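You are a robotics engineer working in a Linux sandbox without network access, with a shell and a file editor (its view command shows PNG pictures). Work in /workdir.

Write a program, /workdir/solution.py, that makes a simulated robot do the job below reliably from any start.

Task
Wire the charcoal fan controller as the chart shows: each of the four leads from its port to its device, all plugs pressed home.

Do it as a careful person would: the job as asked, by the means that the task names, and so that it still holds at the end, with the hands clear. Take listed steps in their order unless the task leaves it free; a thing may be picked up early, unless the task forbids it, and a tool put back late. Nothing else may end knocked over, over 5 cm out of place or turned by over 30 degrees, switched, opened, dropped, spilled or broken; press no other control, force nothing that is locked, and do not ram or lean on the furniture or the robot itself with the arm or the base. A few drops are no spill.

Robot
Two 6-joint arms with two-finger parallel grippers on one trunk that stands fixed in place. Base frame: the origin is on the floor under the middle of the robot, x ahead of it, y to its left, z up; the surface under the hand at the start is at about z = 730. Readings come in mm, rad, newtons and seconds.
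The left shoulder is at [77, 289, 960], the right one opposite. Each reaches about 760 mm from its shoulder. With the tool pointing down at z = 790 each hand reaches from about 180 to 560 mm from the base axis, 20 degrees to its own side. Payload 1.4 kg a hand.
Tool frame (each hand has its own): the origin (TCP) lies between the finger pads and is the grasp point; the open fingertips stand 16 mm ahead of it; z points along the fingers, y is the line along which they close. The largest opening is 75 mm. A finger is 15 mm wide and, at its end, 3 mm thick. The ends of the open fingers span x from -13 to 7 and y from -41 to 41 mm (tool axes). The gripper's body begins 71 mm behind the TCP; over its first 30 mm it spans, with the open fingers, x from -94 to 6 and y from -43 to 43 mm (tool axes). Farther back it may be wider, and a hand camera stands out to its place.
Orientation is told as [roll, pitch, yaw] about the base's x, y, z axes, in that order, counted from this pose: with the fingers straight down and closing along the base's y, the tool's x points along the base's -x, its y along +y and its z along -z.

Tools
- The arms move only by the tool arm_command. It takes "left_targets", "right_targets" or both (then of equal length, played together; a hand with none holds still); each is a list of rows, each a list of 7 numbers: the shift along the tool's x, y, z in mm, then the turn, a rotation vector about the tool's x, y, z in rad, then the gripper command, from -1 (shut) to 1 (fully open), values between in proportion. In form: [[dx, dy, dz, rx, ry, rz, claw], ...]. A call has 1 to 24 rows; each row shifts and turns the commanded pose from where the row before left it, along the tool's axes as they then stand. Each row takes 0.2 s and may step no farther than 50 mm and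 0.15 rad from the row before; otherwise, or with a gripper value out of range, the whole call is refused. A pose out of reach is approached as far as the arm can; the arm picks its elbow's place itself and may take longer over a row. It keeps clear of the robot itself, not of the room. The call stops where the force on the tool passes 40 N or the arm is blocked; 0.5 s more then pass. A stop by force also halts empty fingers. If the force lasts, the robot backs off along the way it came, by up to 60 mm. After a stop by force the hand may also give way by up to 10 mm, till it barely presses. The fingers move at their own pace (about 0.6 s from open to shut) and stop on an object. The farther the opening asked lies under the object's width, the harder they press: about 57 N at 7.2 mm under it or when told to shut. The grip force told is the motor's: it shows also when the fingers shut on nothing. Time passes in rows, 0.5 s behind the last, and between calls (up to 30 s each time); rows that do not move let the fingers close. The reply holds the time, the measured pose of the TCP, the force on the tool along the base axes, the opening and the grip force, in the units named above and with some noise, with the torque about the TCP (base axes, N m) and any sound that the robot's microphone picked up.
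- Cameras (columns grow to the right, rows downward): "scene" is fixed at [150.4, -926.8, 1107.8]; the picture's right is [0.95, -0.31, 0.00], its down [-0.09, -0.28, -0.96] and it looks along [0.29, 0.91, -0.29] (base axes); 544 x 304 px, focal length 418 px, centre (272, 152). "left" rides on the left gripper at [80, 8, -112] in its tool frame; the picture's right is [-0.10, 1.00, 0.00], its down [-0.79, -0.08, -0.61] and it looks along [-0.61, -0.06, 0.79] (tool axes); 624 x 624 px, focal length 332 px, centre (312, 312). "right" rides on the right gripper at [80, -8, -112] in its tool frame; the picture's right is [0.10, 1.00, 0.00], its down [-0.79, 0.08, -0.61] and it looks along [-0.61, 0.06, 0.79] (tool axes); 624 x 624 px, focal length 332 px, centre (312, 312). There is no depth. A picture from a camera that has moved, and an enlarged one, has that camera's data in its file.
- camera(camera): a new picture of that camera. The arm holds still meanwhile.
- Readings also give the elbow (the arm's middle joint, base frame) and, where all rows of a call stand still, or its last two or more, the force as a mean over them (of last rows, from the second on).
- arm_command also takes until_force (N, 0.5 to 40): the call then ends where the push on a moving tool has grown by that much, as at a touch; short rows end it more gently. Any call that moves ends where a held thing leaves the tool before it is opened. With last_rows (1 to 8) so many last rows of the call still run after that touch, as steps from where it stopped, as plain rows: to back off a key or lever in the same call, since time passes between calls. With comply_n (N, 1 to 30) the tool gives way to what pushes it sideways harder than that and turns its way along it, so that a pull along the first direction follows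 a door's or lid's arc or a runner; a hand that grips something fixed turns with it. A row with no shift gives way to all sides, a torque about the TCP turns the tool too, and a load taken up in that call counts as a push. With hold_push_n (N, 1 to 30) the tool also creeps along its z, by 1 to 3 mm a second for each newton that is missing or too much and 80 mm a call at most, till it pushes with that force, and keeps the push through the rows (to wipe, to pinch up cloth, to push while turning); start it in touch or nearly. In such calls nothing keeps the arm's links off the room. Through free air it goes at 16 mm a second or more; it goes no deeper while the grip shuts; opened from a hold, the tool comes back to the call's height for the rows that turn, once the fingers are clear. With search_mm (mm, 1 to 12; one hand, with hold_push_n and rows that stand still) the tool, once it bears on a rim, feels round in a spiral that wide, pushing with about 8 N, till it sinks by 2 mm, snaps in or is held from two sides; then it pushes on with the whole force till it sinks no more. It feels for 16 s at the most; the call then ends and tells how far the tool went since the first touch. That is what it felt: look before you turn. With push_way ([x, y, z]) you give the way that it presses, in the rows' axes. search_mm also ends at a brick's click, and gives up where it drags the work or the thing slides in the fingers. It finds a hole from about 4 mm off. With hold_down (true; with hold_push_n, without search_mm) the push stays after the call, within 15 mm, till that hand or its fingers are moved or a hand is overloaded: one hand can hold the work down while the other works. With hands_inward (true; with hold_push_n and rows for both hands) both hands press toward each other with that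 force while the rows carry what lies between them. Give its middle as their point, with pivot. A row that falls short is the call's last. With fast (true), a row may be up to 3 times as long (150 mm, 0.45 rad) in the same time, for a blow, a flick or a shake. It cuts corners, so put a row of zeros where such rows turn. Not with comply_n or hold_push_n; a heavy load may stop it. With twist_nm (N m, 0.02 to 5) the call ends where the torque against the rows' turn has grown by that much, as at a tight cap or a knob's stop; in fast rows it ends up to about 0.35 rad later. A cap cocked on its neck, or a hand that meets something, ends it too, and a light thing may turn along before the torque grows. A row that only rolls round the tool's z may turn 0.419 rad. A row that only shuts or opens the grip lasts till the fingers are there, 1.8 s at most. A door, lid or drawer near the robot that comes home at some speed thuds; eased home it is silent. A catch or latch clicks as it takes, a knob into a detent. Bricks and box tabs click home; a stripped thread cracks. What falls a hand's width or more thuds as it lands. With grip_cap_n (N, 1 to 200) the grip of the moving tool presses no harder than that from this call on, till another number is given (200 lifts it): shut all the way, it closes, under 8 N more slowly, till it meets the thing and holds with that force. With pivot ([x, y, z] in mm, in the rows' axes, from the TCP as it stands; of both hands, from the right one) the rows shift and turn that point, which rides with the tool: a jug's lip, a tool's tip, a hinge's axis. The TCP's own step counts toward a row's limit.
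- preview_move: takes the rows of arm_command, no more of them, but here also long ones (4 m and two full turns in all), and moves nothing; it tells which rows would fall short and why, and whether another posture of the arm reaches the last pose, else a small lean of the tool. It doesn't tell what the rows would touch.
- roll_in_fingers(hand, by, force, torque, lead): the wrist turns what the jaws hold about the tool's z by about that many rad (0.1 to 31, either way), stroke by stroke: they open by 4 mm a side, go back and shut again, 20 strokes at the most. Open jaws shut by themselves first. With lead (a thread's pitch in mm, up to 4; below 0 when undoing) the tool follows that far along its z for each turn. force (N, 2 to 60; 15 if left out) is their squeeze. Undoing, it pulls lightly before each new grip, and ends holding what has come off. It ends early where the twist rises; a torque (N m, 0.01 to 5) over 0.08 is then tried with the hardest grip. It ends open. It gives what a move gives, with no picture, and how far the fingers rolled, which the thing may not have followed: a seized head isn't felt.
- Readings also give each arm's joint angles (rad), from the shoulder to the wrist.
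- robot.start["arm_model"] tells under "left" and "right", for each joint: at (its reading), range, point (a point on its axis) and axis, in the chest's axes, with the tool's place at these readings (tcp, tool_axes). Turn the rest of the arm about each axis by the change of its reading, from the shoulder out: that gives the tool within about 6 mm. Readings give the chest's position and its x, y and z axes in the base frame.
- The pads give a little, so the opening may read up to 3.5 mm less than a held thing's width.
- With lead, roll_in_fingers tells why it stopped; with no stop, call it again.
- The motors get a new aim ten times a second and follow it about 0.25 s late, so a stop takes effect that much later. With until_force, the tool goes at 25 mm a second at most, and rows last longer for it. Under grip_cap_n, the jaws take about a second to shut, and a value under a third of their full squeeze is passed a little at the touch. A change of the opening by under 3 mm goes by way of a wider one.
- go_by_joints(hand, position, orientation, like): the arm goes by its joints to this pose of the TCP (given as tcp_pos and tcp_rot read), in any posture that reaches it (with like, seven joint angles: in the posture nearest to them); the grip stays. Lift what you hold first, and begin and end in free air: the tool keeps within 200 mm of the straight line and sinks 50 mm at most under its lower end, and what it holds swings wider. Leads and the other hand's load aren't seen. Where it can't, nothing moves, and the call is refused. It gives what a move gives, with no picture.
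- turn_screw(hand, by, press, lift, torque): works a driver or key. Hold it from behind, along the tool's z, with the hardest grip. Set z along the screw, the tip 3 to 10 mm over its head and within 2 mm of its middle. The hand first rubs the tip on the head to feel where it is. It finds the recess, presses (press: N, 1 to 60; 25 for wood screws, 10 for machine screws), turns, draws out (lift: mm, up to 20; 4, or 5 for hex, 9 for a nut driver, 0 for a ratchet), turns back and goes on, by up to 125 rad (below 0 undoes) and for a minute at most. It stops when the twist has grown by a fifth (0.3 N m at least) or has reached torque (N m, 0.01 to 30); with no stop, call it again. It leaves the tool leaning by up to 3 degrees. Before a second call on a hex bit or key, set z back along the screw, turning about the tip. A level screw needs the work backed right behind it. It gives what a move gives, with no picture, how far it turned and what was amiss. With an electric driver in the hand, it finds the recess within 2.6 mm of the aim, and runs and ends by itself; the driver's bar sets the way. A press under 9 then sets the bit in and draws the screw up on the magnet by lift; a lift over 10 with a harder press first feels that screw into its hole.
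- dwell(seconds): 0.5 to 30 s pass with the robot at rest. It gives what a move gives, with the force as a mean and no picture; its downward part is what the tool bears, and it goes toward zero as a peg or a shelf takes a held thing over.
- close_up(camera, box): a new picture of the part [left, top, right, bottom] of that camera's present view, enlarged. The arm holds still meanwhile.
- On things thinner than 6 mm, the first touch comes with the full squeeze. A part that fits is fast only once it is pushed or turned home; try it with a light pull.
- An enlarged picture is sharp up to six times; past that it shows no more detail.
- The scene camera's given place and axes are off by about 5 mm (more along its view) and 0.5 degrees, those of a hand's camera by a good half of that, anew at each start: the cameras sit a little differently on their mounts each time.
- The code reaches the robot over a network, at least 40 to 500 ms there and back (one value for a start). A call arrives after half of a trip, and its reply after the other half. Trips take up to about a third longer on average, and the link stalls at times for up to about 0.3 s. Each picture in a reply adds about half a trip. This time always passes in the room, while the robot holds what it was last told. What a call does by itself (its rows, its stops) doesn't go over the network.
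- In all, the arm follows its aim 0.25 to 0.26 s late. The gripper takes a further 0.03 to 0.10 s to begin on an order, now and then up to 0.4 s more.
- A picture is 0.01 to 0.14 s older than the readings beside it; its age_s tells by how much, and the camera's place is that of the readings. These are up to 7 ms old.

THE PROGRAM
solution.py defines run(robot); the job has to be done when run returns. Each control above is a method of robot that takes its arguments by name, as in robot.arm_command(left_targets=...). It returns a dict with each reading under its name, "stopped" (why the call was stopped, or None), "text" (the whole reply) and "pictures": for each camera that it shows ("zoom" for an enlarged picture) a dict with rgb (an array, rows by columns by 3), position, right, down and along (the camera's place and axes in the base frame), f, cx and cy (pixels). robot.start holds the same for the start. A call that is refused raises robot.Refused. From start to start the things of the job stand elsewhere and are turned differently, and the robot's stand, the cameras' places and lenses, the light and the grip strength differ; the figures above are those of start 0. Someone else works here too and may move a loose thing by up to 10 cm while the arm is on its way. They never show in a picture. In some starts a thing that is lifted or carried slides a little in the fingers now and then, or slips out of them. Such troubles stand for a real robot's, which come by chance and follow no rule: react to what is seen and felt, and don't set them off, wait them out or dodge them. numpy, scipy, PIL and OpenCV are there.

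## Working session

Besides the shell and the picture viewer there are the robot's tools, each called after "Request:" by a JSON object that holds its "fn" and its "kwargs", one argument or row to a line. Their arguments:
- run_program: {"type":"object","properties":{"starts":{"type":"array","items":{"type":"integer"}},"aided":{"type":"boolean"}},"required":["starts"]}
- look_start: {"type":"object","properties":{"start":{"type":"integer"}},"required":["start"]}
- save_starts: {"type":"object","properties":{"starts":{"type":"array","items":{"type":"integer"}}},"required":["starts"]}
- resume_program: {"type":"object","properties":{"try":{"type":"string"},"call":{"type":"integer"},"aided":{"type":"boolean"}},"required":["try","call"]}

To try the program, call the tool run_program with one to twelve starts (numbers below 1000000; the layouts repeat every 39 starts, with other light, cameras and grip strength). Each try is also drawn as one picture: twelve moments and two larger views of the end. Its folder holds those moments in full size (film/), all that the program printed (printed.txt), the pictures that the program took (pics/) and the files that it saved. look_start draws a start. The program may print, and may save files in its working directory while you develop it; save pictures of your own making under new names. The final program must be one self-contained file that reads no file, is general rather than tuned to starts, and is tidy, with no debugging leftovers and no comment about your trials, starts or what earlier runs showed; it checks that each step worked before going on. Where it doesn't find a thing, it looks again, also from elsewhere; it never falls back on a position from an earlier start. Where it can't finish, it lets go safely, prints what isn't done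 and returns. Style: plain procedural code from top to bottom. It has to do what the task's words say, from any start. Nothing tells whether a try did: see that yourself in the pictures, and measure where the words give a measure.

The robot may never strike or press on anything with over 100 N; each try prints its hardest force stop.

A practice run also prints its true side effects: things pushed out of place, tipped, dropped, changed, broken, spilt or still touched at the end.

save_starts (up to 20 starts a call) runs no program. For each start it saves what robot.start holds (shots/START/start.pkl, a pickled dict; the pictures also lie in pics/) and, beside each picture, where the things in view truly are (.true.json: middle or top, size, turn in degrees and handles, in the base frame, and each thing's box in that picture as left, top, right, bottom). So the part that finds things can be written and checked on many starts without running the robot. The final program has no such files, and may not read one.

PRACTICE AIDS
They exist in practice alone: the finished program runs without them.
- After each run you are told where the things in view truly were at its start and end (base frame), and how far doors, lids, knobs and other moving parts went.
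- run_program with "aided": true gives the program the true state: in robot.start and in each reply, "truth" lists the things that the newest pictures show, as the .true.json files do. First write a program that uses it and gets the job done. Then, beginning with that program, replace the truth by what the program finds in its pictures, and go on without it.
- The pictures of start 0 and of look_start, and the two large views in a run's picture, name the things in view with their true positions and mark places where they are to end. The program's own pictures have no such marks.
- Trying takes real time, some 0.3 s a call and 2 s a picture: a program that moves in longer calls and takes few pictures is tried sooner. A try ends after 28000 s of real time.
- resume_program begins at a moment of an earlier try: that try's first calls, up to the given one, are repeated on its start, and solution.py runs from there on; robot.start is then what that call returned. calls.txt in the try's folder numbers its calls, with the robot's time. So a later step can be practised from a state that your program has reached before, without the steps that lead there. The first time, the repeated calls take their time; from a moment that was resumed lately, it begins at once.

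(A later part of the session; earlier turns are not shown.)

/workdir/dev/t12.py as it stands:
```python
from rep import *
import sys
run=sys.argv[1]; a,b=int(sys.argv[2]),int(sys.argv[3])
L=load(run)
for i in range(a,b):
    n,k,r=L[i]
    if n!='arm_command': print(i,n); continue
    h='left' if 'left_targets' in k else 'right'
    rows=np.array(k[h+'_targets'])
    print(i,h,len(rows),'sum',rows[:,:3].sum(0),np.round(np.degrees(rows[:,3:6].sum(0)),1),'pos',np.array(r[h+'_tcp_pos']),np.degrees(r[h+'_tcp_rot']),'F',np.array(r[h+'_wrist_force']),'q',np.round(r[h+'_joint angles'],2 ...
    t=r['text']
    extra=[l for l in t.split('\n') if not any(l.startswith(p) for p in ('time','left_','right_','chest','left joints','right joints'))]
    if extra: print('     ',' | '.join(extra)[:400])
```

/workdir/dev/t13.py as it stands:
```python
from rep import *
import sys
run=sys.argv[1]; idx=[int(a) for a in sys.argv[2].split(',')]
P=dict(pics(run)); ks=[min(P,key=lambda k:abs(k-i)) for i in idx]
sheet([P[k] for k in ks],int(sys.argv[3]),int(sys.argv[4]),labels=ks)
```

View /workdir/view/t.png

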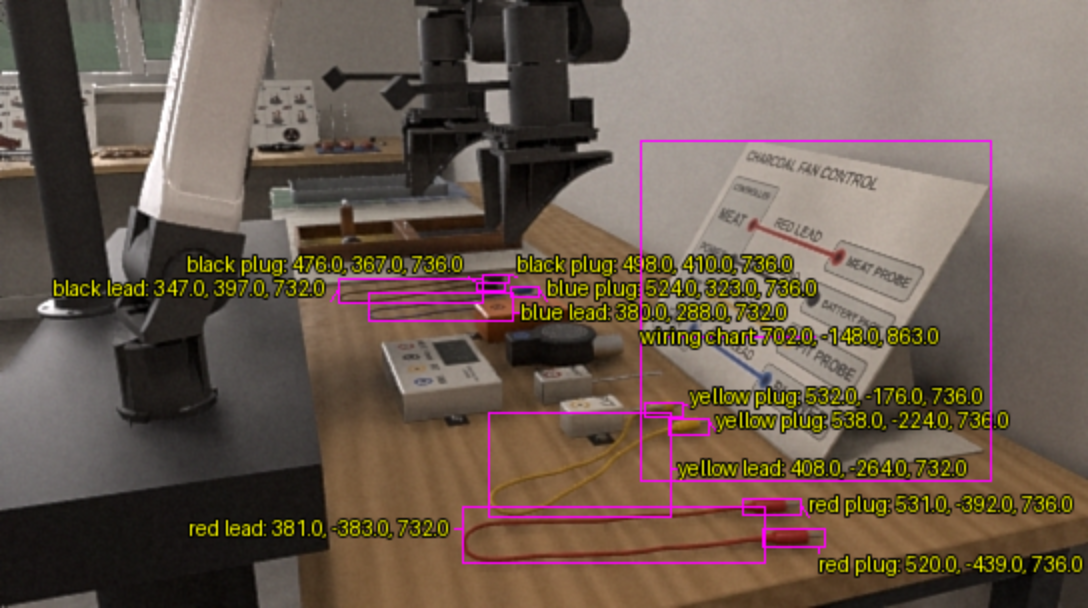

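```bash
cd /workdir/dev; grep "spot" ../runs/026_start26/notes.txt | tr '\n' ' '; python t13.py 026_start26 224,241,259,276,277,280,296,297,313,314,331,394 4 380
```

```text
226   spot [ 220. -270.] 243   spot [ 180. -295.] 261   spot [ 180. -420.] 280   spot [ 180. -420.] 298   spot [ 140. -420.] 315   spot [ 220. -420.] 396   spot [ 220. -295.] 398   spot [ 180. -270.] 409   spot [ 180. -270.] 419   spot [ 140. -270.] 424   spot [ 220. -270.] 544   spot [ 220. -345.] 562   spot [ 220. -395.] 
```

View /workdir/view/t.png

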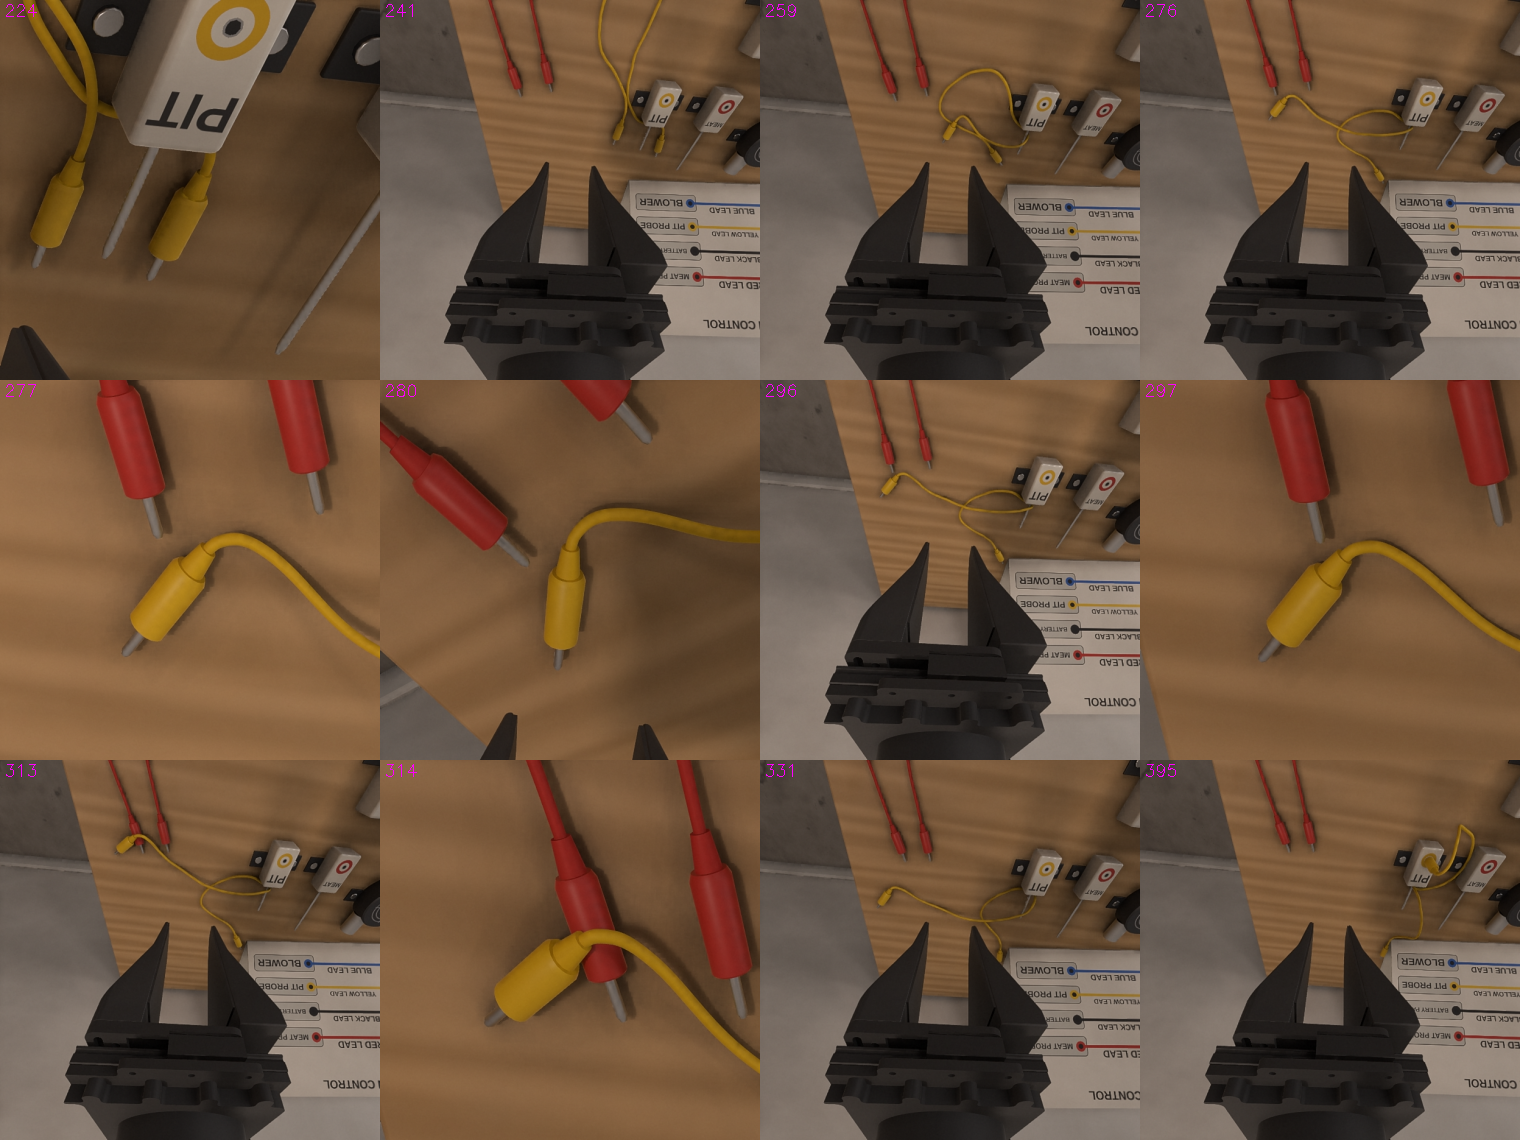

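```bash
cd /workdir/dev; python t12.py 026_start26 268 276 | cut -c1-140; python t12.py 026_start26 306 313 | cut -c1-140; python t13.py 026_start26 278,262 2 400
```

```text
268 right 1 sum [0. 0. 0.] [-0.  0.  0.] pos [ 496.9 -362.7  746.3] [ -1.7   1.1 -19.6] F [ 1.3 -0.7  1.5] q [-0.15, 1.1, 0.0, 1.08, 0.98, 1
269 dwell
270 right 4 sum [ -0.3   0.2 -39.2] [-0.1 -0.  -0. ] pos [ 492.7 -361.8  770.8] [ -1.9   2.5 -19.5] F [-0.8  0.9 -0.7] q [-0.15, 1.07, 0.0, 
271 right 7 sum [ -21.5 -122.7    8.5] [ -4.7  -7.3 -21.6] pos [ 495.9 -460.1  774. ] [ 6.6 -5.5  1.3] F [ 1.4  3.5 -0.5] q [-0.37, 1.07, 0.
272 right 3 sum [22.3  0.3 22.7] [-0.1 -0.   0. ] pos [ 473.7 -466.5  745.9] [ 6.3 -4.7  1.3] F [3.4 2.2 2.5] q [-0.39, 1.05, 0.0, 1.18, 0.8
273 right 1 sum [0. 0. 0.] [-0.  0.  0.] pos [ 474.9 -472.   746.4] [ 5.2 -5.1  1.4] F [ 1.5 -0.5  0.3] q [-0.4, 1.04, 0.0, 1.19, 0.86, 1.45
274 right 9 sum [   1.2   22.7 -117. ] [-3.2  1.2  0.7] pos [ 463.1 -472.4  855.2] [ 5.4 -3.6  0.9] F [-0.5  0.2 -2. ] q [-0.4, 0.88, 0.0, 1
275 right 9 sum [ 45.3 108.5 -84.1] [ 4.5  1.2 -0.7] pos [ 415.5 -372.7  949. ] [ 1.4 -4.2  2.6] F [ 2.9 -1.1  0.5] q [-0.19, 0.46, 0.0, 1.3
306 dwell
307 right 4 sum [ -1.6  -0.5 -39.4] [-0.  -0.3 -0. ] pos [ 472.8 -458.1  772.3] [ -2.3   0.6 -37.1] F [ 1.8  0.4 -1.2] q [-0.38, 1.05, 0.0, 
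308 right 6 sum [-20.1 -22.8   9. ] [ -6.1  -6.1 -39. ] pos [ 484.4 -471.8  766.5] [ 4.7 -4.9  1.2] F [ 2.4  1.7 -0.7] q [-0.39, 1.05, 0.0, 
309 right 5 sum [51.9  2.1 19.5] [-0.2 -0.1  0. ] pos [ 444.  -471.2  749.3] [ 4.8 -6.9  1.2] F [1.3 4.2 0.8] q [-0.42, 0.9, 0.0, 1.46, 0.71
310 right 1 sum [0. 0. 0.] [-0.  0.  0.] pos [ 440.4 -481.8  748.9] [ 3.3 -6.6  1.4] F [ 1.6  0.2 -0.2] q [-0.44, 0.9, 0.0, 1.46, 0.7, 1.47,
311 right 9 sum [  -5.    11.1 -119.4] [-1.1 -0.2  0.6] pos [ 427.7 -479.5  859.2] [ 4.  -5.4  1. ] F [-1.   0.  -1.6] q [-0.45, 0.7, 0.0, 1
312 right 9 sum [  7.4 113.5 -80.9] [ 2.6  2.7 -0.8] pos [ 412.7 -371.7  949.9] [ 1.6 -4.   2.4] F [ 2.1 -0.4  0.6] q [-0.19, 0.45, 0.0, 1.3
```

```bash
cd /workdir; wc -l src/*.py; cat src/a_head.py src/b_kin.py
```

```text
   57 src/a_head.py
  257 src/b_kin.py
   88 src/c_pic.py
  172 src/d_ring.py
  289 src/e_plug.py
   50 src/f_bench.py
  281 src/g_pick.py
  281 src/h_plug.py
   98 src/i_job.py
 1573 total
"""Wire the charcoal fan controller: every lead joins the port and the device of its own colour.

The arms first calibrate themselves on the coloured rings round the sockets. Each plug is then
picked up by its rear end, swivelled between the fingers against the controller's side so that its
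pin can point down, guided into its socket by the hand camera and pressed home.
Lengths are in mm; poses are 4 x 4 matrices in the base frame.
"""
import itertools
from contextlib import suppress
from types import SimpleNamespace

import cv2
import numpy as np
from scipy.optimize import least_squares
from scipy.spatial.transform import Rotation

COLOURS = ("red", "black", "yellow", "blue")
JOINTS = [0, 1, 3, 4, 5, 6]
UP = np.array([0.0, 0.0, 1.0])
TOOL_DOWN = np.diag([-1.0, 1.0, -1.0])
TABLE_Z, TRAVEL_HEIGHT = 730.0, 150.0
TIME_ALLOWED = 3600.0       # seconds, after which no further plug is begun

# The parts. Boxes are (near, far, right, left), counted from the row of ports or from the device's socket.
CONTROLLER_BOX, CONTROLLER_HEIGHT = (-27, 83, -83, 83), 36.0
DEVICE_BOXES = dict(red=[(-20, 46, -20, 20)], yellow=[(-20, 46, -20, 20)], black=[(-28, 112, -44, 42)],
                    blue=[(-18, 20, -22, 22), (12, 140, -52, 48)])
NEEDLE_BOXES = dict(red=[(46, 146, -4, 4)], yellow=[(46, 106, -4, 4)], black=[], blue=[])
SOCKET_Z = TABLE_Z + CONTROLLER_HEIGHT
RING_RADII = (6.4, 10.55)
PLUG_RADIUS, BODY_LENGTH, BOOT_LENGTH, CABLE_RADIUS, LEAD_LENGTH = 6.27, 26.5, 9.5, 1.8, 530.0
PIN_LENGTH = dict(red=14.0, yellow=14.0, black=10.0, blue=10.0)
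FLUSH = 1.5                 # the widest gap that shows under a plug that is home

# The arms and hands.
MODEL_DOUBT = np.array([[8, 10, 12, 60, 60, 60],                    # joint offsets (mrad)
                        [2.5, 2.5, 2.5, 4, 4, 4],                   # camera mount (mm, mrad)
                        [30, 30, 30, 2, 2, 0.1]])                   # arm base (mm, mrad)
FRICTION_LAG = np.array([4.5, 13.0, 8.0, 6.0, 7.0, 7.0]) / 1000     # rad by which a joint trails its command
STIFFNESS = np.array([80, 80, 80, 10, 10, 10]) * 1000.0             # N mm per rad of each joint
PLATFORM_FRONT, PLATFORM_TOP = 170.0, 856.0                         # with the distance that the arms keep from it
FINGERTIP = np.array([6.5, 0.0, 16.0])                              # the corner that meets the table
FINGER_HULLS = (                                                    # x, distance from the pad, z
    np.array([[5.5, 0, 15.7], [5.5, 3.3, 15.7], [-6.5, 0, 16.5], [7, 7.5, -5], [-20, 0, -2], [7, 0, -5]]),
    np.array([[7, 7.5, -5], [-20, 0, -2], [7, 0, -5], [7, 22, -46], [7, 25, -64], [7, 0, -64], [-75, 0, -60]]))


class Trouble(Exception):
    """A step did not work and has to be begun again."""


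class Stopped(Trouble):
    """The robot stopped a move, at a force or because a held thing left the fingers."""


class OutOfReach(Trouble):
    """The robot cut a move short, to keep within its joints' range and clear of itself."""


# ---------------------------------------------------------------- geometry

def unit(vector):
    return vector / np.linalg.norm(vector, axis=-1, keepdims=True)


def level(angle):
    """The level unit vector with this bearing in degrees."""
    return np.stack([np.cos(np.radians(angle)), np.sin(np.radians(angle)), 0.0 * angle], -1)


def bearing(vector):
    return np.degrees(np.arctan2(vector[1], vector[0]))


def wrap(angle):
    return (angle + 180) % 360 - 180


def turn(rotvec):
    return Rotation.from_rotvec(rotvec).as_matrix()


def frame(rotation, position):
    pose = np.zeros(np.shape(position)[:-1] + (4, 4))
    pose[..., :3, :3], pose[..., :3, 3], pose[..., 3, 3] = rotation, position, 1
    return pose


def apply(pose, points):
    return np.asarray(points, float) @ pose[:3, :3].T + pose[:3, 3]


def shifted(pose, step):
    return frame(pose[:3, :3], pose[:3, 3] + step)


def turned(pose, rotvec, centre):
    return frame(turn(rotvec) @ pose[:3, :3], centre + turn(rotvec) @ (pose[:3, 3] - centre))


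def difference(pose, origin):
    """Shift and rotation vector that lead from origin to pose, in base axes."""
    rotation = pose[..., :3, :3] @ np.swapaxes(origin[..., :3, :3], -1, -2)
    return np.concatenate([pose[..., :3, 3] - origin[..., :3, 3], Rotation.from_matrix(rotation).as_rotvec()], -1)


def tool_pose(place, yaw, tilt, roll=0.0, point=(0, 0, 0)):
    """The pose that has the tool's `point` at `place`; a positive tilt swings the fingers away from the camera."""
    rotation = Rotation.from_euler("ZYX", [yaw, -tilt, roll], degrees=True).as_matrix() @ TOOL_DOWN
    return frame(rotation, np.asarray(place, float) - rotation @ np.asarray(point, float))


# ---------------------------------------------------------------- arms

def make_arm(robot, name):
    model, start = robot.start["arm_model"][name], robot.start
    chest = frame(np.array(start["chest axes"]).T, start["chest position"])
    home = chest @ frame(Rotation.from_matrix(np.array(model["tool_axes"]).T).as_matrix(), model["tcp"])
    arm = SimpleNamespace(
        robot=robot, name=name, side=1 if name == "left" else -1, home=home,
        at=np.array(model["at"])[JOINTS], limits=np.array(model["range"])[JOINTS],
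        point=apply(chest, np.array(model["point"])[JOINTS]),
        axis=unit(np.array(model["axis"])[JOINTS] @ chest[:3, :3].T),
        base=np.eye(4), offset=np.zeros(6), bias=np.zeros(6), whites=[],
        opening=start[name + "_opening"], claw=1.0, reply=start, heard="", held=None)
    arm.q, arm.aim = arm.at.copy(), home
    arm.told_mount = np.linalg.inv(home) @ told_camera(start["pictures"][name])
    arm.mount, arm.f = arm.told_mount, start["pictures"][name]["f"]
    return arm


def forward(arm, q):
    pose = arm.home
    for k in range(5, -1, -1):
        rotation = turn(np.multiply.outer(q[..., k] - arm.at[k], arm.axis[k]))
        pose = frame(rotation, arm.point[k] - rotation @ arm.point[k]) @ pose
    return pose


def jacobian(arm, q):
    return difference(forward(arm, q + 1e-5 * np.eye(6)), forward(arm, q)).T / 1e-5


def inverse(arm, pose):
    """Joint angles for a pose, or None if it is out of reach."""
    q = arm.at.copy()
    for _ in range(25):
        step = np.linalg.solve(jacobian(arm, q), difference(pose, forward(arm, q)))
        q += step * min(1.0, 0.5 / (np.abs(step).max() + 1e-12))
        q[2] = max(q[2], 0.3)
        if np.abs(step).max() < 1e-6:
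            return q
    return None


def calibrated(arm, q):
    """Where the tool truly is at these joint readings."""
    return arm.base @ forward(arm, q + arm.offset)


def motor_angles(arm, pose):
    """The joint readings at which the tool is truly at this pose."""
    q = inverse(arm, np.linalg.inv(arm.base) @ pose)
    if q is None:
        raise Trouble("a pose is out of reach")
    return q - arm.offset


def hand_points(opening):
    """Points that fill the fingers and the space between them, the gripper's body and the camera."""
    points = [[x, y, z] for x in np.linspace(-94, 6, 7) for y in np.linspace(-43, 43, 7) for z in (-71, -101)]
    points += [[x, y, z] for x, z in ((97, -99), (111, -117), (77, -143), (63, -125), (80, -112))
               for y in (-30, -10, 10, 30)]
    for z in np.r_[16.5:-20:-5, -25:-65:-8]:
        far = np.interp(z, [-62, -3, 16.5], [-76, -20, -6.5])
        half = opening / 2 + np.interp(z, [-62, -46, -3, 16.5], [25, 22, 7.5, 3.3])
        points += [[x, y, z] for x in np.linspace(far, 7, 5) for y in np.linspace(-half, half, 7)]
    return np.array(points)


def clear_of_robot(arm, aim):
    """Whether this aim of the motors keeps the hand off the robot's platform and the arms' bases."""
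    x, y, z = apply(aim, hand_points(30)).T
    from_base = np.hypot(x - arm.point[0, 0], np.abs(y) - abs(arm.point[0, 1]))
    return not (((x < PLATFORM_FRONT) & (z < PLATFORM_TOP)) | ((from_base < 85) & (z < arm.point[1, 2] + 70))).any()


def reachable(arm, pose, margin=0.05):
    try:
        q = motor_angles(arm, pose)
    except Trouble:
        return False
    return bool(q[2] > 0.45 + 2 * margin and (q > arm.limits[:, 0] + margin).all()
                and (q < arm.limits[:, 1] - margin).all() and clear_of_robot(arm, forward(arm, q)))


def within_reach(arm, pose, most=90):
    """The pose, shifted toward the shoulder or away from it as little as is needed to reach it, or None."""
    inward = unit((arm.point[0] - pose[:3, 3]) * [1, 1, 0])
    poses = (shifted(pose, inward * step) for step in sorted(range(most, -most - 1, -15), key=abs))
    return next((pose for pose in poses if reachable(arm, pose)), None)


def where(arm):
    return calibrated(arm, arm.q)


def take_reply(arm, reply):
    rotation = Rotation.from_euler("xyz", reply[arm.name + "_tcp_rot"]).as_matrix() @ TOOL_DOWN
    q = inverse(arm, frame(rotation, reply[arm.name + "_tcp_pos"]))
    arm.q = np.array(reply[arm.name + "_joint angles"])[JOINTS] if q is None else q
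    arm.opening, arm.reply = reply[arm.name + "_opening"], reply
    arm.heard += str(reply.get("heard") or "")


def run_rows(arm, aims, step, **options):
    """Run the motors' aim through these poses, until the robot stops or shortens a row."""
    rows, poses = [], [arm.aim]
    for aim in aims:
        gap = difference(aim, poses[-1])
        count = max(1, int(np.ceil(max(np.linalg.norm(gap[:3]) / step, np.linalg.norm(gap[3:]) / 0.13))))
        for _ in range(count):
            axes = poses[-1][:3, :3]
            rows.append([*(gap[:3] @ axes / count).tolist(), *(gap[3:] @ axes / count).tolist(), arm.claw])
            poses.append(frame(turn(gap[3:] / count) @ axes, poses[-1][:3, 3] + gap[:3] / count))
    for first in range(0, len(rows), 24):
        take_reply(arm, arm.robot.arm_command(**{arm.name + "_targets": rows[first:first + 24]}, **options))
        arm.aim = forward(arm, arm.q) if arm.reply["stopped"] else poses[min(first + 24, len(rows))]
        if arm.reply["stopped"] or "out of reach" in arm.reply["text"]:
            note("!!", (arm.reply["stopped"] or arm.reply["text"].split("as far as the arm can")[1])[:100], where(arm)[:3, 3])
            return False
    return True


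def send(arm, aims, step=40.0, **options):
    """Run the motors' aim through these poses. After a shortened row it is unknown, and is read anew in free air."""
    if run_rows(arm, aims, step, **options):
        return
    if arm.reply["stopped"]:
        raise Stopped(arm.reply["stopped"])
    run_rows(arm, [shifted(forward(arm, arm.q), UP * 40)], 20)
    arm.aim = forward(arm, arm.q + arm.bias)
    raise OutOfReach("a move was out of reach")


def aim_for(arm, pose, force=(0, 0, 0), point=(0, 0, 0), lead=0.0):
    """The motors' aim that holds the tool at this pose while its `point` pushes with this force."""
    q = motor_angles(arm, pose)
    wrench = np.r_[force, np.cross(pose[:3, :3] @ point, force)]
    return forward(arm, q + arm.bias + lead + jacobian(arm, q).T @ wrench / STIFFNESS)


def move(arm, *poses, step=40.0):
    """Go through calibrated poses along straight lines."""
    send(arm, [aim_for(arm, pose) for pose in poses], step)


def step_to(arm, pose, step=15.0, force=(0, 0, 0), point=(0, 0, 0)):
    """A short move that allows for the joints' friction. Returns what the moved joints still lack."""
    goal = motor_angles(arm, pose)
    gap = goal - arm.q
    send(arm, [aim_for(arm, pose, force, point, FRICTION_LAG * np.clip(gap / 0.002, -1, 1))], step)
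    return (np.abs(gap) > 0.002) * (goal - arm.q)


def settle(arm, pose, tolerance=1.0, point=(0, 0, 0), tries=4):
    """Bring the tool's `point` to its place at this pose, in free air."""
    for _ in range(tries):
        arm.bias = arm.bias + 0.6 * step_to(arm, pose)
        if np.linalg.norm(apply(where(arm), point) - apply(pose, point)) < tolerance:
            break


def claw_for(opening):
    return float(np.clip(opening / 37.5 - 1, -1, 1))


def set_grip(arm, opening, force=200):
    arm.claw = claw_for(opening)
    with suppress(Stopped):     # a thin thing that the pads rebound from is taken for lost
        send(arm, [arm.aim], grip_cap_n=force)


def let_go(arm, opening=24):
    """Open the fingers a little and draw them back from what they held."""
    set_grip(arm, opening)
    here = where(arm)
    away = (within_reach(arm, shifted(here, UP * up - here[:3, 2] * back)) for up, back in ((0, 35), (60, 60)))
    move(arm, *[pose for pose in away if pose is not None], step=15)


def way_to(arm, pose):
    """Poses that lead there at a height that clears the equipment, with each joint going straight to its end."""
    ends = [within_reach(arm, shifted(end, UP * max(0, TABLE_Z + TRAVEL_HEIGHT - end[2, 3]))) for end in (where(arm), pose)]
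    ends = [end for end in ends if end is not None]
    if len(ends) == 2:
        first, last = (motor_angles(arm, end) for end in ends)
        count = int(np.abs(last - first).max() / 0.7) + 2
        between = calibrated(arm, np.linspace(first, last, count)[1:-1]) if count > 2 else []
        lowest = min(end[2, 3] for end in ends)
        ends[1:1] = [shifted(mid, UP * max(0, lowest - mid[2, 3])) for mid in between]
    return ends + [pose]


def travel(arm, pose, step=40.0):
    """Go to a pose over the equipment, and rest there until the soft arm has stopped swinging."""
    try:
        move(arm, *way_to(arm, pose), pose, pose, pose, step=step)
    except OutOfReach:
        move(arm, *way_to(arm, pose), pose, pose, pose, step=step)


def park(arm):
    travel(arm, tool_pose([290, arm.side * 400, 990], 0, 0))
```

```bash
cd /workdir; cat src/h_plug.py
```

```text
# ---------------------------------------------------------------- turning a plug upright and seating it

def leaning(colour, lean, rear=(-3, 0, 8)):
    """A plug in the tool's frame that points straight down when the tool is tilted by `lean`."""
    return SimpleNamespace(colour=colour, rear=np.array(rear, float),
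                           axis=np.array([np.sin(np.radians(lean)), 0, np.cos(np.radians(lean))]))


def upright_pose(held, place, yaw):
    """The pose that has the held plug pointing straight down with its tip at `place`."""
    axes = tool_pose(place, yaw, lean_of(held))[:3, :3]
    axes = turn(np.cross(axes @ held.axis, -UP)) @ axes
    return frame(axes, place - axes @ tip_of(held))


def swivel_path(arm, bench, held, lean):
    """A wall of the controller, the way into it, and poses that swing the held plug round its pin till it lies flat."""
    near, _, _, half = CONTROLLER_BOX
    length = BODY_LENGTH + PIN_LENGTH[held.colour]
    for ahead, aside in ((58, half), (near, 60), (-5, half)):
        wall = apply(bench.pose, [ahead, arm.side * aside, CONTROLLER_HEIGHT])
        inward = bench.ahead if ahead == near else -arm.side * bench.left
        for first in np.minimum([50, 60], lean - lean_of(held) + 10):
            poses = []
            for part in np.linspace(1, 0, 9):
                sin, cos = np.sin(np.radians(first * part)), np.cos(np.radians(first * part))
                rear = wall - inward * max(2 + length * sin, PLUG_RADIUS + 22 * sin) + UP * (19 + length * (cos - 1) + 3 * part)
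                poses.append(tool_pose(rear, bearing(inward), lean + (lean_of(held) + first - lean) * part, point=held.rear))
            if all(hand_fits(arm, bench, pose, 12, controller=False) for pose in poses[::4] + [shifted(poses[0], UP * 50)]):
                return wall, inward, poses
    return None


def push_round(arm, bench, held, lean):
    """Push the loosely held plug against the controller's side, so that it swings round to `lean`.
    Returns poses that lead away from there."""
    path = swivel_path(arm, bench, held, lean)
    if path is None:
        raise Trouble("no side of the controller is in reach")
    wall, inward, poses = path
    travel(arm, shifted(poses[0], UP * 8 - inward * 10), 30)
    settle(arm, shifted(poses[0], -inward * 8), 1.5, tries=2)
    set_grip(arm, 0, 3)
    note("grip", arm.reply[arm.name + "_finger_force"], on_bench(bench, wall), round(lean_of(held)), lean)
    step_to(arm, shifted(poses[0], inward * 4), 6)
    pushes = np.linspace(3.2, 1.7, len(poses))
    send(arm, [aim_for(arm, pose, inward * push, held.rear) for pose, push in zip(poses, pushes)], 6)
    swung = leaning(held.colour, lean - 8)
    for push in np.arange(2.3, 7, 0.6):
        gap = (wall - apply(where(arm), held.rear)) @ inward
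        seen = gap < PLUG_RADIUS + 6 and sight_held(shoot_at(arm, apply(where(arm), middle_of(swung)), 140), swung, 24)
        note("push", round(push, 1), round(gap, 1), seen and (seen.rear, round(lean_of(seen)), round(float(seen.score), 2)))
        if gap < PLUG_RADIUS - 2 or (lean_of(seen) > lean - 4 if seen and seen.score > 0.8 else gap < PLUG_RADIUS + 1):
            break
        send(arm, [aim_for(arm, poses[-1], inward * push, held.rear)], 6)
    set_grip(arm, 0)
    swing = wrap(bearing(bench.ahead) - bearing(inward))     # turning the hand takes its cable out of the camera's view
    away = (within_reach(arm, tool_pose(poses[-1][:3, 3] + UP * up - inward * back, bearing(inward) + swing * part, lean))
            for back, up, part in ((20, 8, 0), (50, 50, 0.4), (70, 70, 0.8), (70, 90, 1.2)))
    return [pose for pose in away if pose is not None]


def measure_held(arm, held, poses, lean):
    """Look at the held plug from these poses in turn until it is clear how it stands. Returns whether it is."""
    sightings = []
    for pose in poses:
        move(arm, pose, step=20)
        view = shoot_at(arm, apply(where(arm), middle_of(leaning(held.colour, lean))), 140)
        seen = sight_held(view, leaning(held.colour, lean), 24) or sight_held(view, leaning(held.colour, -50), 54)
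        note("held", seen and (seen.rear, round(lean_of(seen)), round(float(seen.score), 2)))
        if seen and (seen.score > 0.8 or any(np.linalg.norm(tip_of(seen) - tip_of(other)) < 5 for other in sightings)):
            held.rear, held.axis = seen.rear, seen.axis
            return True
        sightings += [seen] if seen else []
    return False


def swivel(arm, bench, held, lean, socket):
    """Swing the held plug round between the fingers until it is seen to stand so that it can reach the socket."""
    for extra in (0, 3, 6):
        if measure_held(arm, held, push_round(arm, bench, held, lean + extra), lean + extra):
            if lean_of(held) > 8 and socket_yaws(arm, bench, held, socket):
                return
            if lean_of(held) > lean + 6:
                break
    raise Trouble("the plug did not swing round as it should")


def socket_yaws(arm, bench, held, socket):
    """The hand's headings from which the held plug can be pressed into this socket, the best first."""
    yaws = []
    for yaw in bearing(bench.ahead) - arm.side * np.array([0, 25, -25, 45, 60, 75, 90, -50, 105]):
        home = upright_pose(held, socket - UP * 12, yaw)
        if (hand_fits(arm, bench, home, 20, 3) and reachable(arm, shifted(home, UP * 50))
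                and clear_of_robot(arm, aim_for(arm, home, -UP * 21, tip_of(held)))):
            yaws.append(yaw)
    return yaws


def plan_grip(arm, bench, key):
    """The lean that the plug needs to reach this socket, and the tilts at which it may be taken for that."""
    for lean in (22, 28, 34, 40):
        if socket_yaws(arm, bench, leaning(key[0], lean - 7), bench.sockets[key]):
            break
    tilts = [tilt for tilt in (15, 22, 29, 35)
             if swivel_path(arm, bench, leaning(key[0], tilt - 92, grip_point(tilt, PLUG_RADIUS)), lean)]
    if not tilts:
        raise Trouble("no side of the controller is in reach")
    return lean, tilts


def look_at_pin(arm, held, socket):
    """Measure the held plug anew if it shows well. Returns the view and the socket, or None if that does not show."""
    if arm.opening < 9:
        raise Trouble("the plug has slipped from the fingers")
    view = shoot_at(arm, [socket, apply(where(arm), held.rear - held.axis * BOOT_LENGTH)], 170)
    seen = sight_held(view, held, 15, 2.0)
    if seen and (seen.score > 0.8 or seen.score > 0.62 and np.linalg.norm(tip_of(seen) - tip_of(held)) < 5):
        sight = unit(tip_of(seen) - arm.mount[:3, 3])      # one picture tells the tip's direction well, but not its distance
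        tip = tip_of(seen) + sight * (sight @ (tip_of(held) - tip_of(seen))) / 2
        held.axis = unit(held.axis + seen.axis)
        held.rear = held.rear + tip - tip_of(held)
    note("    pin", seen and (seen.rear, round(lean_of(seen)), round(float(seen.score), 2)), round(lean_of(held)))
    return view, sight_socket(view, socket)


def place_of_hole(arm, held, socket):
    """Where the pin, which rests beside or in the hole, would have to be, and how far it is from there in tool axes."""
    view, seen = look_at_pin(arm, held, socket)
    tip = apply(view.tool, tip_of(held))
    goal = at_height(view, project(view, socket if seen is None else seen), tip[2])
    aside = view.tool[:3, 1]
    note("  miss", np.array([(tip - goal) @ np.cross(aside, UP), (tip - goal) @ aside]), round(tip[2] - socket[2], 1), seen is not None)
    return goal if np.linalg.norm(goal - socket) < 8 else socket, (tip - goal) @ np.cross(aside, UP), (tip - goal) @ aside


def press(arm, held, pose, force):
    """Push down along the plug that stands at this pose, or pull if the force is negative. Returns its tip's height."""
    tip = tip_of(held)
    sunk = apply(pose, tip)[2] - apply(where(arm), tip)[2]
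    with suppress(Stopped):
        send(arm, [aim_for(arm, shifted(pose, -UP * sunk), -UP * force, tip)], 8)
    return apply(where(arm), tip)[2]


def stays_in(arm, held, pose):
    """Try a plug with a light pull. Returns whether it stayed where it was."""
    home, arm.heard = press(arm, held, pose, 3), ""
    if press(arm, held, pose, -4) > home + 6 or "pop" in arm.heard:
        return False
    press(arm, held, pose, 0)
    return True


def pull_out(arm, held, pose):
    home = press(arm, held, pose, 0)
    if not any(press(arm, held, pose, -force) > home + 12 for force in (8, 12, 16, 20, 24, 24)):
        raise Trouble("the plug does not come out again")


def look_at_gap(arm, colour, socket):
    gaps = sight_gap(shoot_at(arm, socket, 104), colour, socket)
    note("  gap", colour, *np.round(gaps, 1))
    return gaps


def drive_home(arm, held, pose, top=np.inf):
    """Press the plug in, if it sinks below `top`, rocking it if it binds. Returns the pose at which it snapped, or None."""
    arm.heard, tip = "", apply(pose, tip_of(held))
    for force, pitch, roll in ((12, 0, 0), (16, 0, 0), (19, 0, 0), (19, 6, 0), (19, -6, 0), (19, 0, 4), (19, 0, -4),
                               (22, 0, 0), (22, 9, 0), (22, -9, 0), (26, 0, 0)):
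        rocked = turned(pose, np.radians(pitch * pose[:3, 1] + roll * np.cross(pose[:3, 1], UP)), tip)
        if reachable(arm, rocked) and clear_of_robot(arm, aim_for(arm, shifted(rocked, -UP * 6), -UP * force, tip_of(held))):
            if press(arm, held, rocked, force) > top - 3 or "snap" in arm.heard:
                break
    note("home", 0, force, arm.heard or False, round(tip[2] - apply(where(arm), tip_of(held))[2], 1), pitch, roll)
    return rocked if "snap" in arm.heard else None


def seat(arm, held, socket, yaw):
    """Set the pin on its socket, correcting by the camera until it goes in, and press it home. Returns whether it did.
    A plug that binds, or that is seen to stand off on a cable, is pulled out again."""
    _, first = look_at_pin(arm, held, socket)
    settle(arm, upright_pose(held, (socket if first is None else first) + UP * 7, yaw), 1.0, tip_of(held), 2)
    _, second = look_at_pin(arm, held, socket)
    note("hover", round(yaw), *[None if seen is None else seen - socket for seen in (first, second)])
    if first is None and second is None:
        return False
    socket = first if second is None else second
    goal = socket + UP
    for _ in range(5):
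        settle(arm, upright_pose(held, goal + UP * 3.5, yaw), 0.6, tip_of(held))
        step_to(arm, upright_pose(held, goal - UP * 2, yaw), 4)
        pose, top = where(arm), goal[2]
        press(arm, held, pose, 4)
        note("peck", (apply(pose, tip_of(held)) - goal) @ np.array([level(yaw), level(yaw + 90), UP]).T)
        goal, ahead, aside = place_of_hole(arm, held, socket)
        if -8 < ahead < 2.8 and abs(aside) < 2.8:       # a pin that has entered seems to lie short of the hole
            home = drive_home(arm, held, pose, top if ahead > -2.5 else np.inf)
            if home is not None and stays_in(arm, held, home):
                least, most = look_at_gap(arm, held.colour, socket)
                if least < FLUSH or most < 2 * CABLE_RADIUS - 0.6:
                    return True
            if home is not None or press(arm, held, pose, 3) < top - PIN_LENGTH[held.colour] / 2:
                pull_out(arm, held, pose)
                return False
            goal, _, _ = place_of_hole(arm, held, socket)
        if goal[2] < top - 3:
            press(arm, held, pose, -8)
    return False


def sweep(arm, bench, held, socket, yaw, way):
    """Draw the pin over the surface past the socket, to push aside a cable that lies on it or hangs above it."""
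    beside = socket + bench.left * 6 * np.sign(on_bench(bench, socket)[1])
    for far in (70, 50, 30):
        poses = [upright_pose(held, beside + way * along + UP * height, yaw)
                 for along, height in ((-18, 10), (-18, 0), (far / 2, 0), (far, 0), (far, 12))]
        if all(hand_fits(arm, bench, pose, 12, 3) for pose in poses):
            note("  sweep", far, round(bearing(way)))
            move(arm, poses[0], step=15)
            settle(arm, poses[1], 1.5, tip_of(held), 2)
            move(arm, *poses[2:], step=10)
            return


def insert(arm, bench, held, key, yaw=None):
    """Seat the held plug in its socket, trying from several sides. A `yaw` tells that it has just been there."""
    socket, tried = bench.sockets[key], []
    for attempt in range(6):
        yaws = socket_yaws(arm, bench, held, socket)
        if not yaws:
            raise Trouble("the socket cannot be reached")
        tried.append(min(yaws[:3], key=tried.count))
        if yaw is None:
            travel(arm, upright_pose(held, socket + UP * 22, tried[-1]), 30)
        else:       # the plug stays low, so that it does not come down on the cable again
            move(arm, shifted(where(arm), UP * max(0, socket[2] + 12 - apply(where(arm), tip_of(held))[2])), step=10)
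            if cable_shows(shoot_at(arm, socket, 104), key[0], socket):
                sweep(arm, bench, held, socket, yaw, bench.ahead * (-1) ** attempt)
            move(arm, *[upright_pose(held, socket + UP * 10, heading) for heading in (yaw, tried[-1], tried[-1])], step=15)
        yaw = tried[-1]
        if seat(arm, held, socket, yaw):
            return
    raise Trouble("the pin did not find the hole")


def press_again(arm, bench, key):
    """Feel for the plug in this socket and press it home; seat it anew if it is not then seen to be flush."""
    colour, socket = key[0], bench.sockets[key]
    held, widest = leaning(colour, plan_grip(arm, bench, key)[0], (-3, 0, 6)), 0
    held.source = SimpleNamespace(colour=colour, rear=apply(bench.pose, [110, arm.side * 280, PLUG_RADIUS]), axis=bench.ahead)
    for yaw in socket_yaws(arm, bench, held, socket)[:3]:
        arm.claw = claw_for(24)
        travel(arm, upright_pose(held, socket + UP * 30, yaw), 30)
        seen = sight_collar(shoot_at(arm, socket, 104), colour, socket)
        for height in (22, 0):
            place = (socket if seen is None else seen) + UP * (height - PIN_LENGTH[colour])
            settle(arm, upright_pose(held, place, yaw), 1.0, held.rear, 2)
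        set_grip(arm, 0, 10)
        note("felt", key, round(yaw), arm.opening)
        if 10 < arm.opening < 13:
            break
        widest = max(widest, arm.opening)
        let_go(arm)
    else:
        if widest < 10:
            bench.seated.remove(key)
        raise Trouble("the %s plug was not felt in its %s" % key)
    set_grip(arm, 0)
    bench.seated.remove(key)
    arm.held, pose = held, where(arm)
    look_at_pin(arm, held, socket)
    press(arm, held, pose, 19)
    if not (stays_in(arm, held, pose) and look_at_gap(arm, colour, socket)[1] < FLUSH):
        pull_out(arm, held, pose)
        insert(arm, bench, held, key, yaw)
    bench.seated.add(key)
    arm.held = None
```

```bash
cd /workdir; cat src/i_job.py
```

```text
# ---------------------------------------------------------------- the job

def succeeds(step, arm, *arguments):
    """Carry out a step, and tell why if it fails."""
    try:
        step(arm, *arguments)
    except (Trouble, arm.robot.Refused) as trouble:
        print("%s hand, %s: %s" % (arm.name, step.__name__, trouble))
        return False
    return True


def withdraw(step, arm):
    """Carry out a step that clears the hand, once more if it fails."""
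    return succeeds(step, arm) or succeeds(step, arm)


def empty_hand(arm):
    if arm.held and arm.opening > 0.3:
        succeeds(put_down, arm, arm.held)
    arm.held = None
    withdraw(let_go, arm)


def plug_in(arm, bench, key, shift_first):
    lean, tilts = plan_grip(arm, bench, key)
    note("==", key, lean, tilts, "t", arm.reply["time"])
    bench.felt.clear()
    arm.held = take_plug(arm, bench, key[0], tilts, shift_first)
    swivel(arm, bench, arm.held, lean, bench.sockets[key])
    insert(arm, bench, arm.held, key)
    bench.seated.add(key)
    arm.held = None


def wire(arm, bench):
    """Connect what is still open of this arm's leads, one lead after the other, beginning a plug again after trouble."""
    colours = [colour for colour in arm.colours if open_ends(bench, colour)]
    for colour in inner_first(arm, bench, colours) if len(colours) > 1 else colours:
        for end, attempt in itertools.product(("device", "port"), range(3)):
            if (colour, end) not in bench.seated and arm.reply["time"] < TIME_ALLOWED:
                succeeds(plug_in, arm, bench, (colour, end), attempt == 2)
                empty_hand(arm)


def look_over(arm, bench, doubtful):
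    """Look at the sockets from one side after another, and strike from `doubtful` those whose plugs are seen flush."""
    target = apply(bench.pose, [95, arm.side * 40, CONTROLLER_HEIGHT])
    for yaw in (-35, 0, -70, -18):
        if doubtful and look_at(arm, target, 290, bearing(bench.ahead) + arm.side * yaw, (28, 20, 36)):
            note("review", arm.name, yaw, sorted(doubtful))
            doubtful -= {key for key in sorted(doubtful) if look_at_gap(arm, key[0], bench.sockets[key])[1] < FLUSH}


def review(arms, bench):
    """Check by eye that the seated plugs are still home, and by hand those that do not show. Returns whether all showed."""
    doubtful = bench.seated - bench.felt
    for arm in arms:
        if doubtful:
            succeeds(look_over, arm, bench, doubtful)
            withdraw(park, arm)
    for arm in arms:
        keys = sorted(key for key in doubtful if key[0] in arm.colours)
        for key in keys:
            succeeds(press_again, arm, bench, key)
            bench.felt.add(key)
            empty_hand(arm)
        if keys:
            withdraw(park, arm)
    return not doubtful


def run(robot):
    arms = [make_arm(robot, name) for name in ("left", "right")]
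    try:
        for arm in arms:
            park(arm)
        bench = make_bench(calibrate(arms))
    except (Trouble, robot.Refused) as trouble:
        print("No lead is connected: %s" % trouble)
        return
    note("bench", bench.pose[:3, 3], round(bearing(bench.ahead), 1))
    for arm in arms:
        arm.colours = [colour for colour in COLOURS if on_bench(bench, bench.sockets[colour, "device"])[1] * arm.side > 0]
    arms.sort(key=lambda arm: -np.linalg.norm(bench.pose[:3, 3] - arm.point[0]))
    for _ in range(4):
        for arm in arms:
            if any(open_ends(bench, colour) for colour in arm.colours):
                succeeds(wire, arm, bench)
                withdraw(park, arm)
        if review(arms, bench) and len(bench.seated) == len(bench.sockets):
            break
    for colour, end in sorted(set(bench.sockets) - bench.seated):
        print("Not done: the %s lead is not plugged into its %s." % (colour, end))
    if len(bench.seated) == len(bench.sockets):
        print("All four leads are connected.")
```

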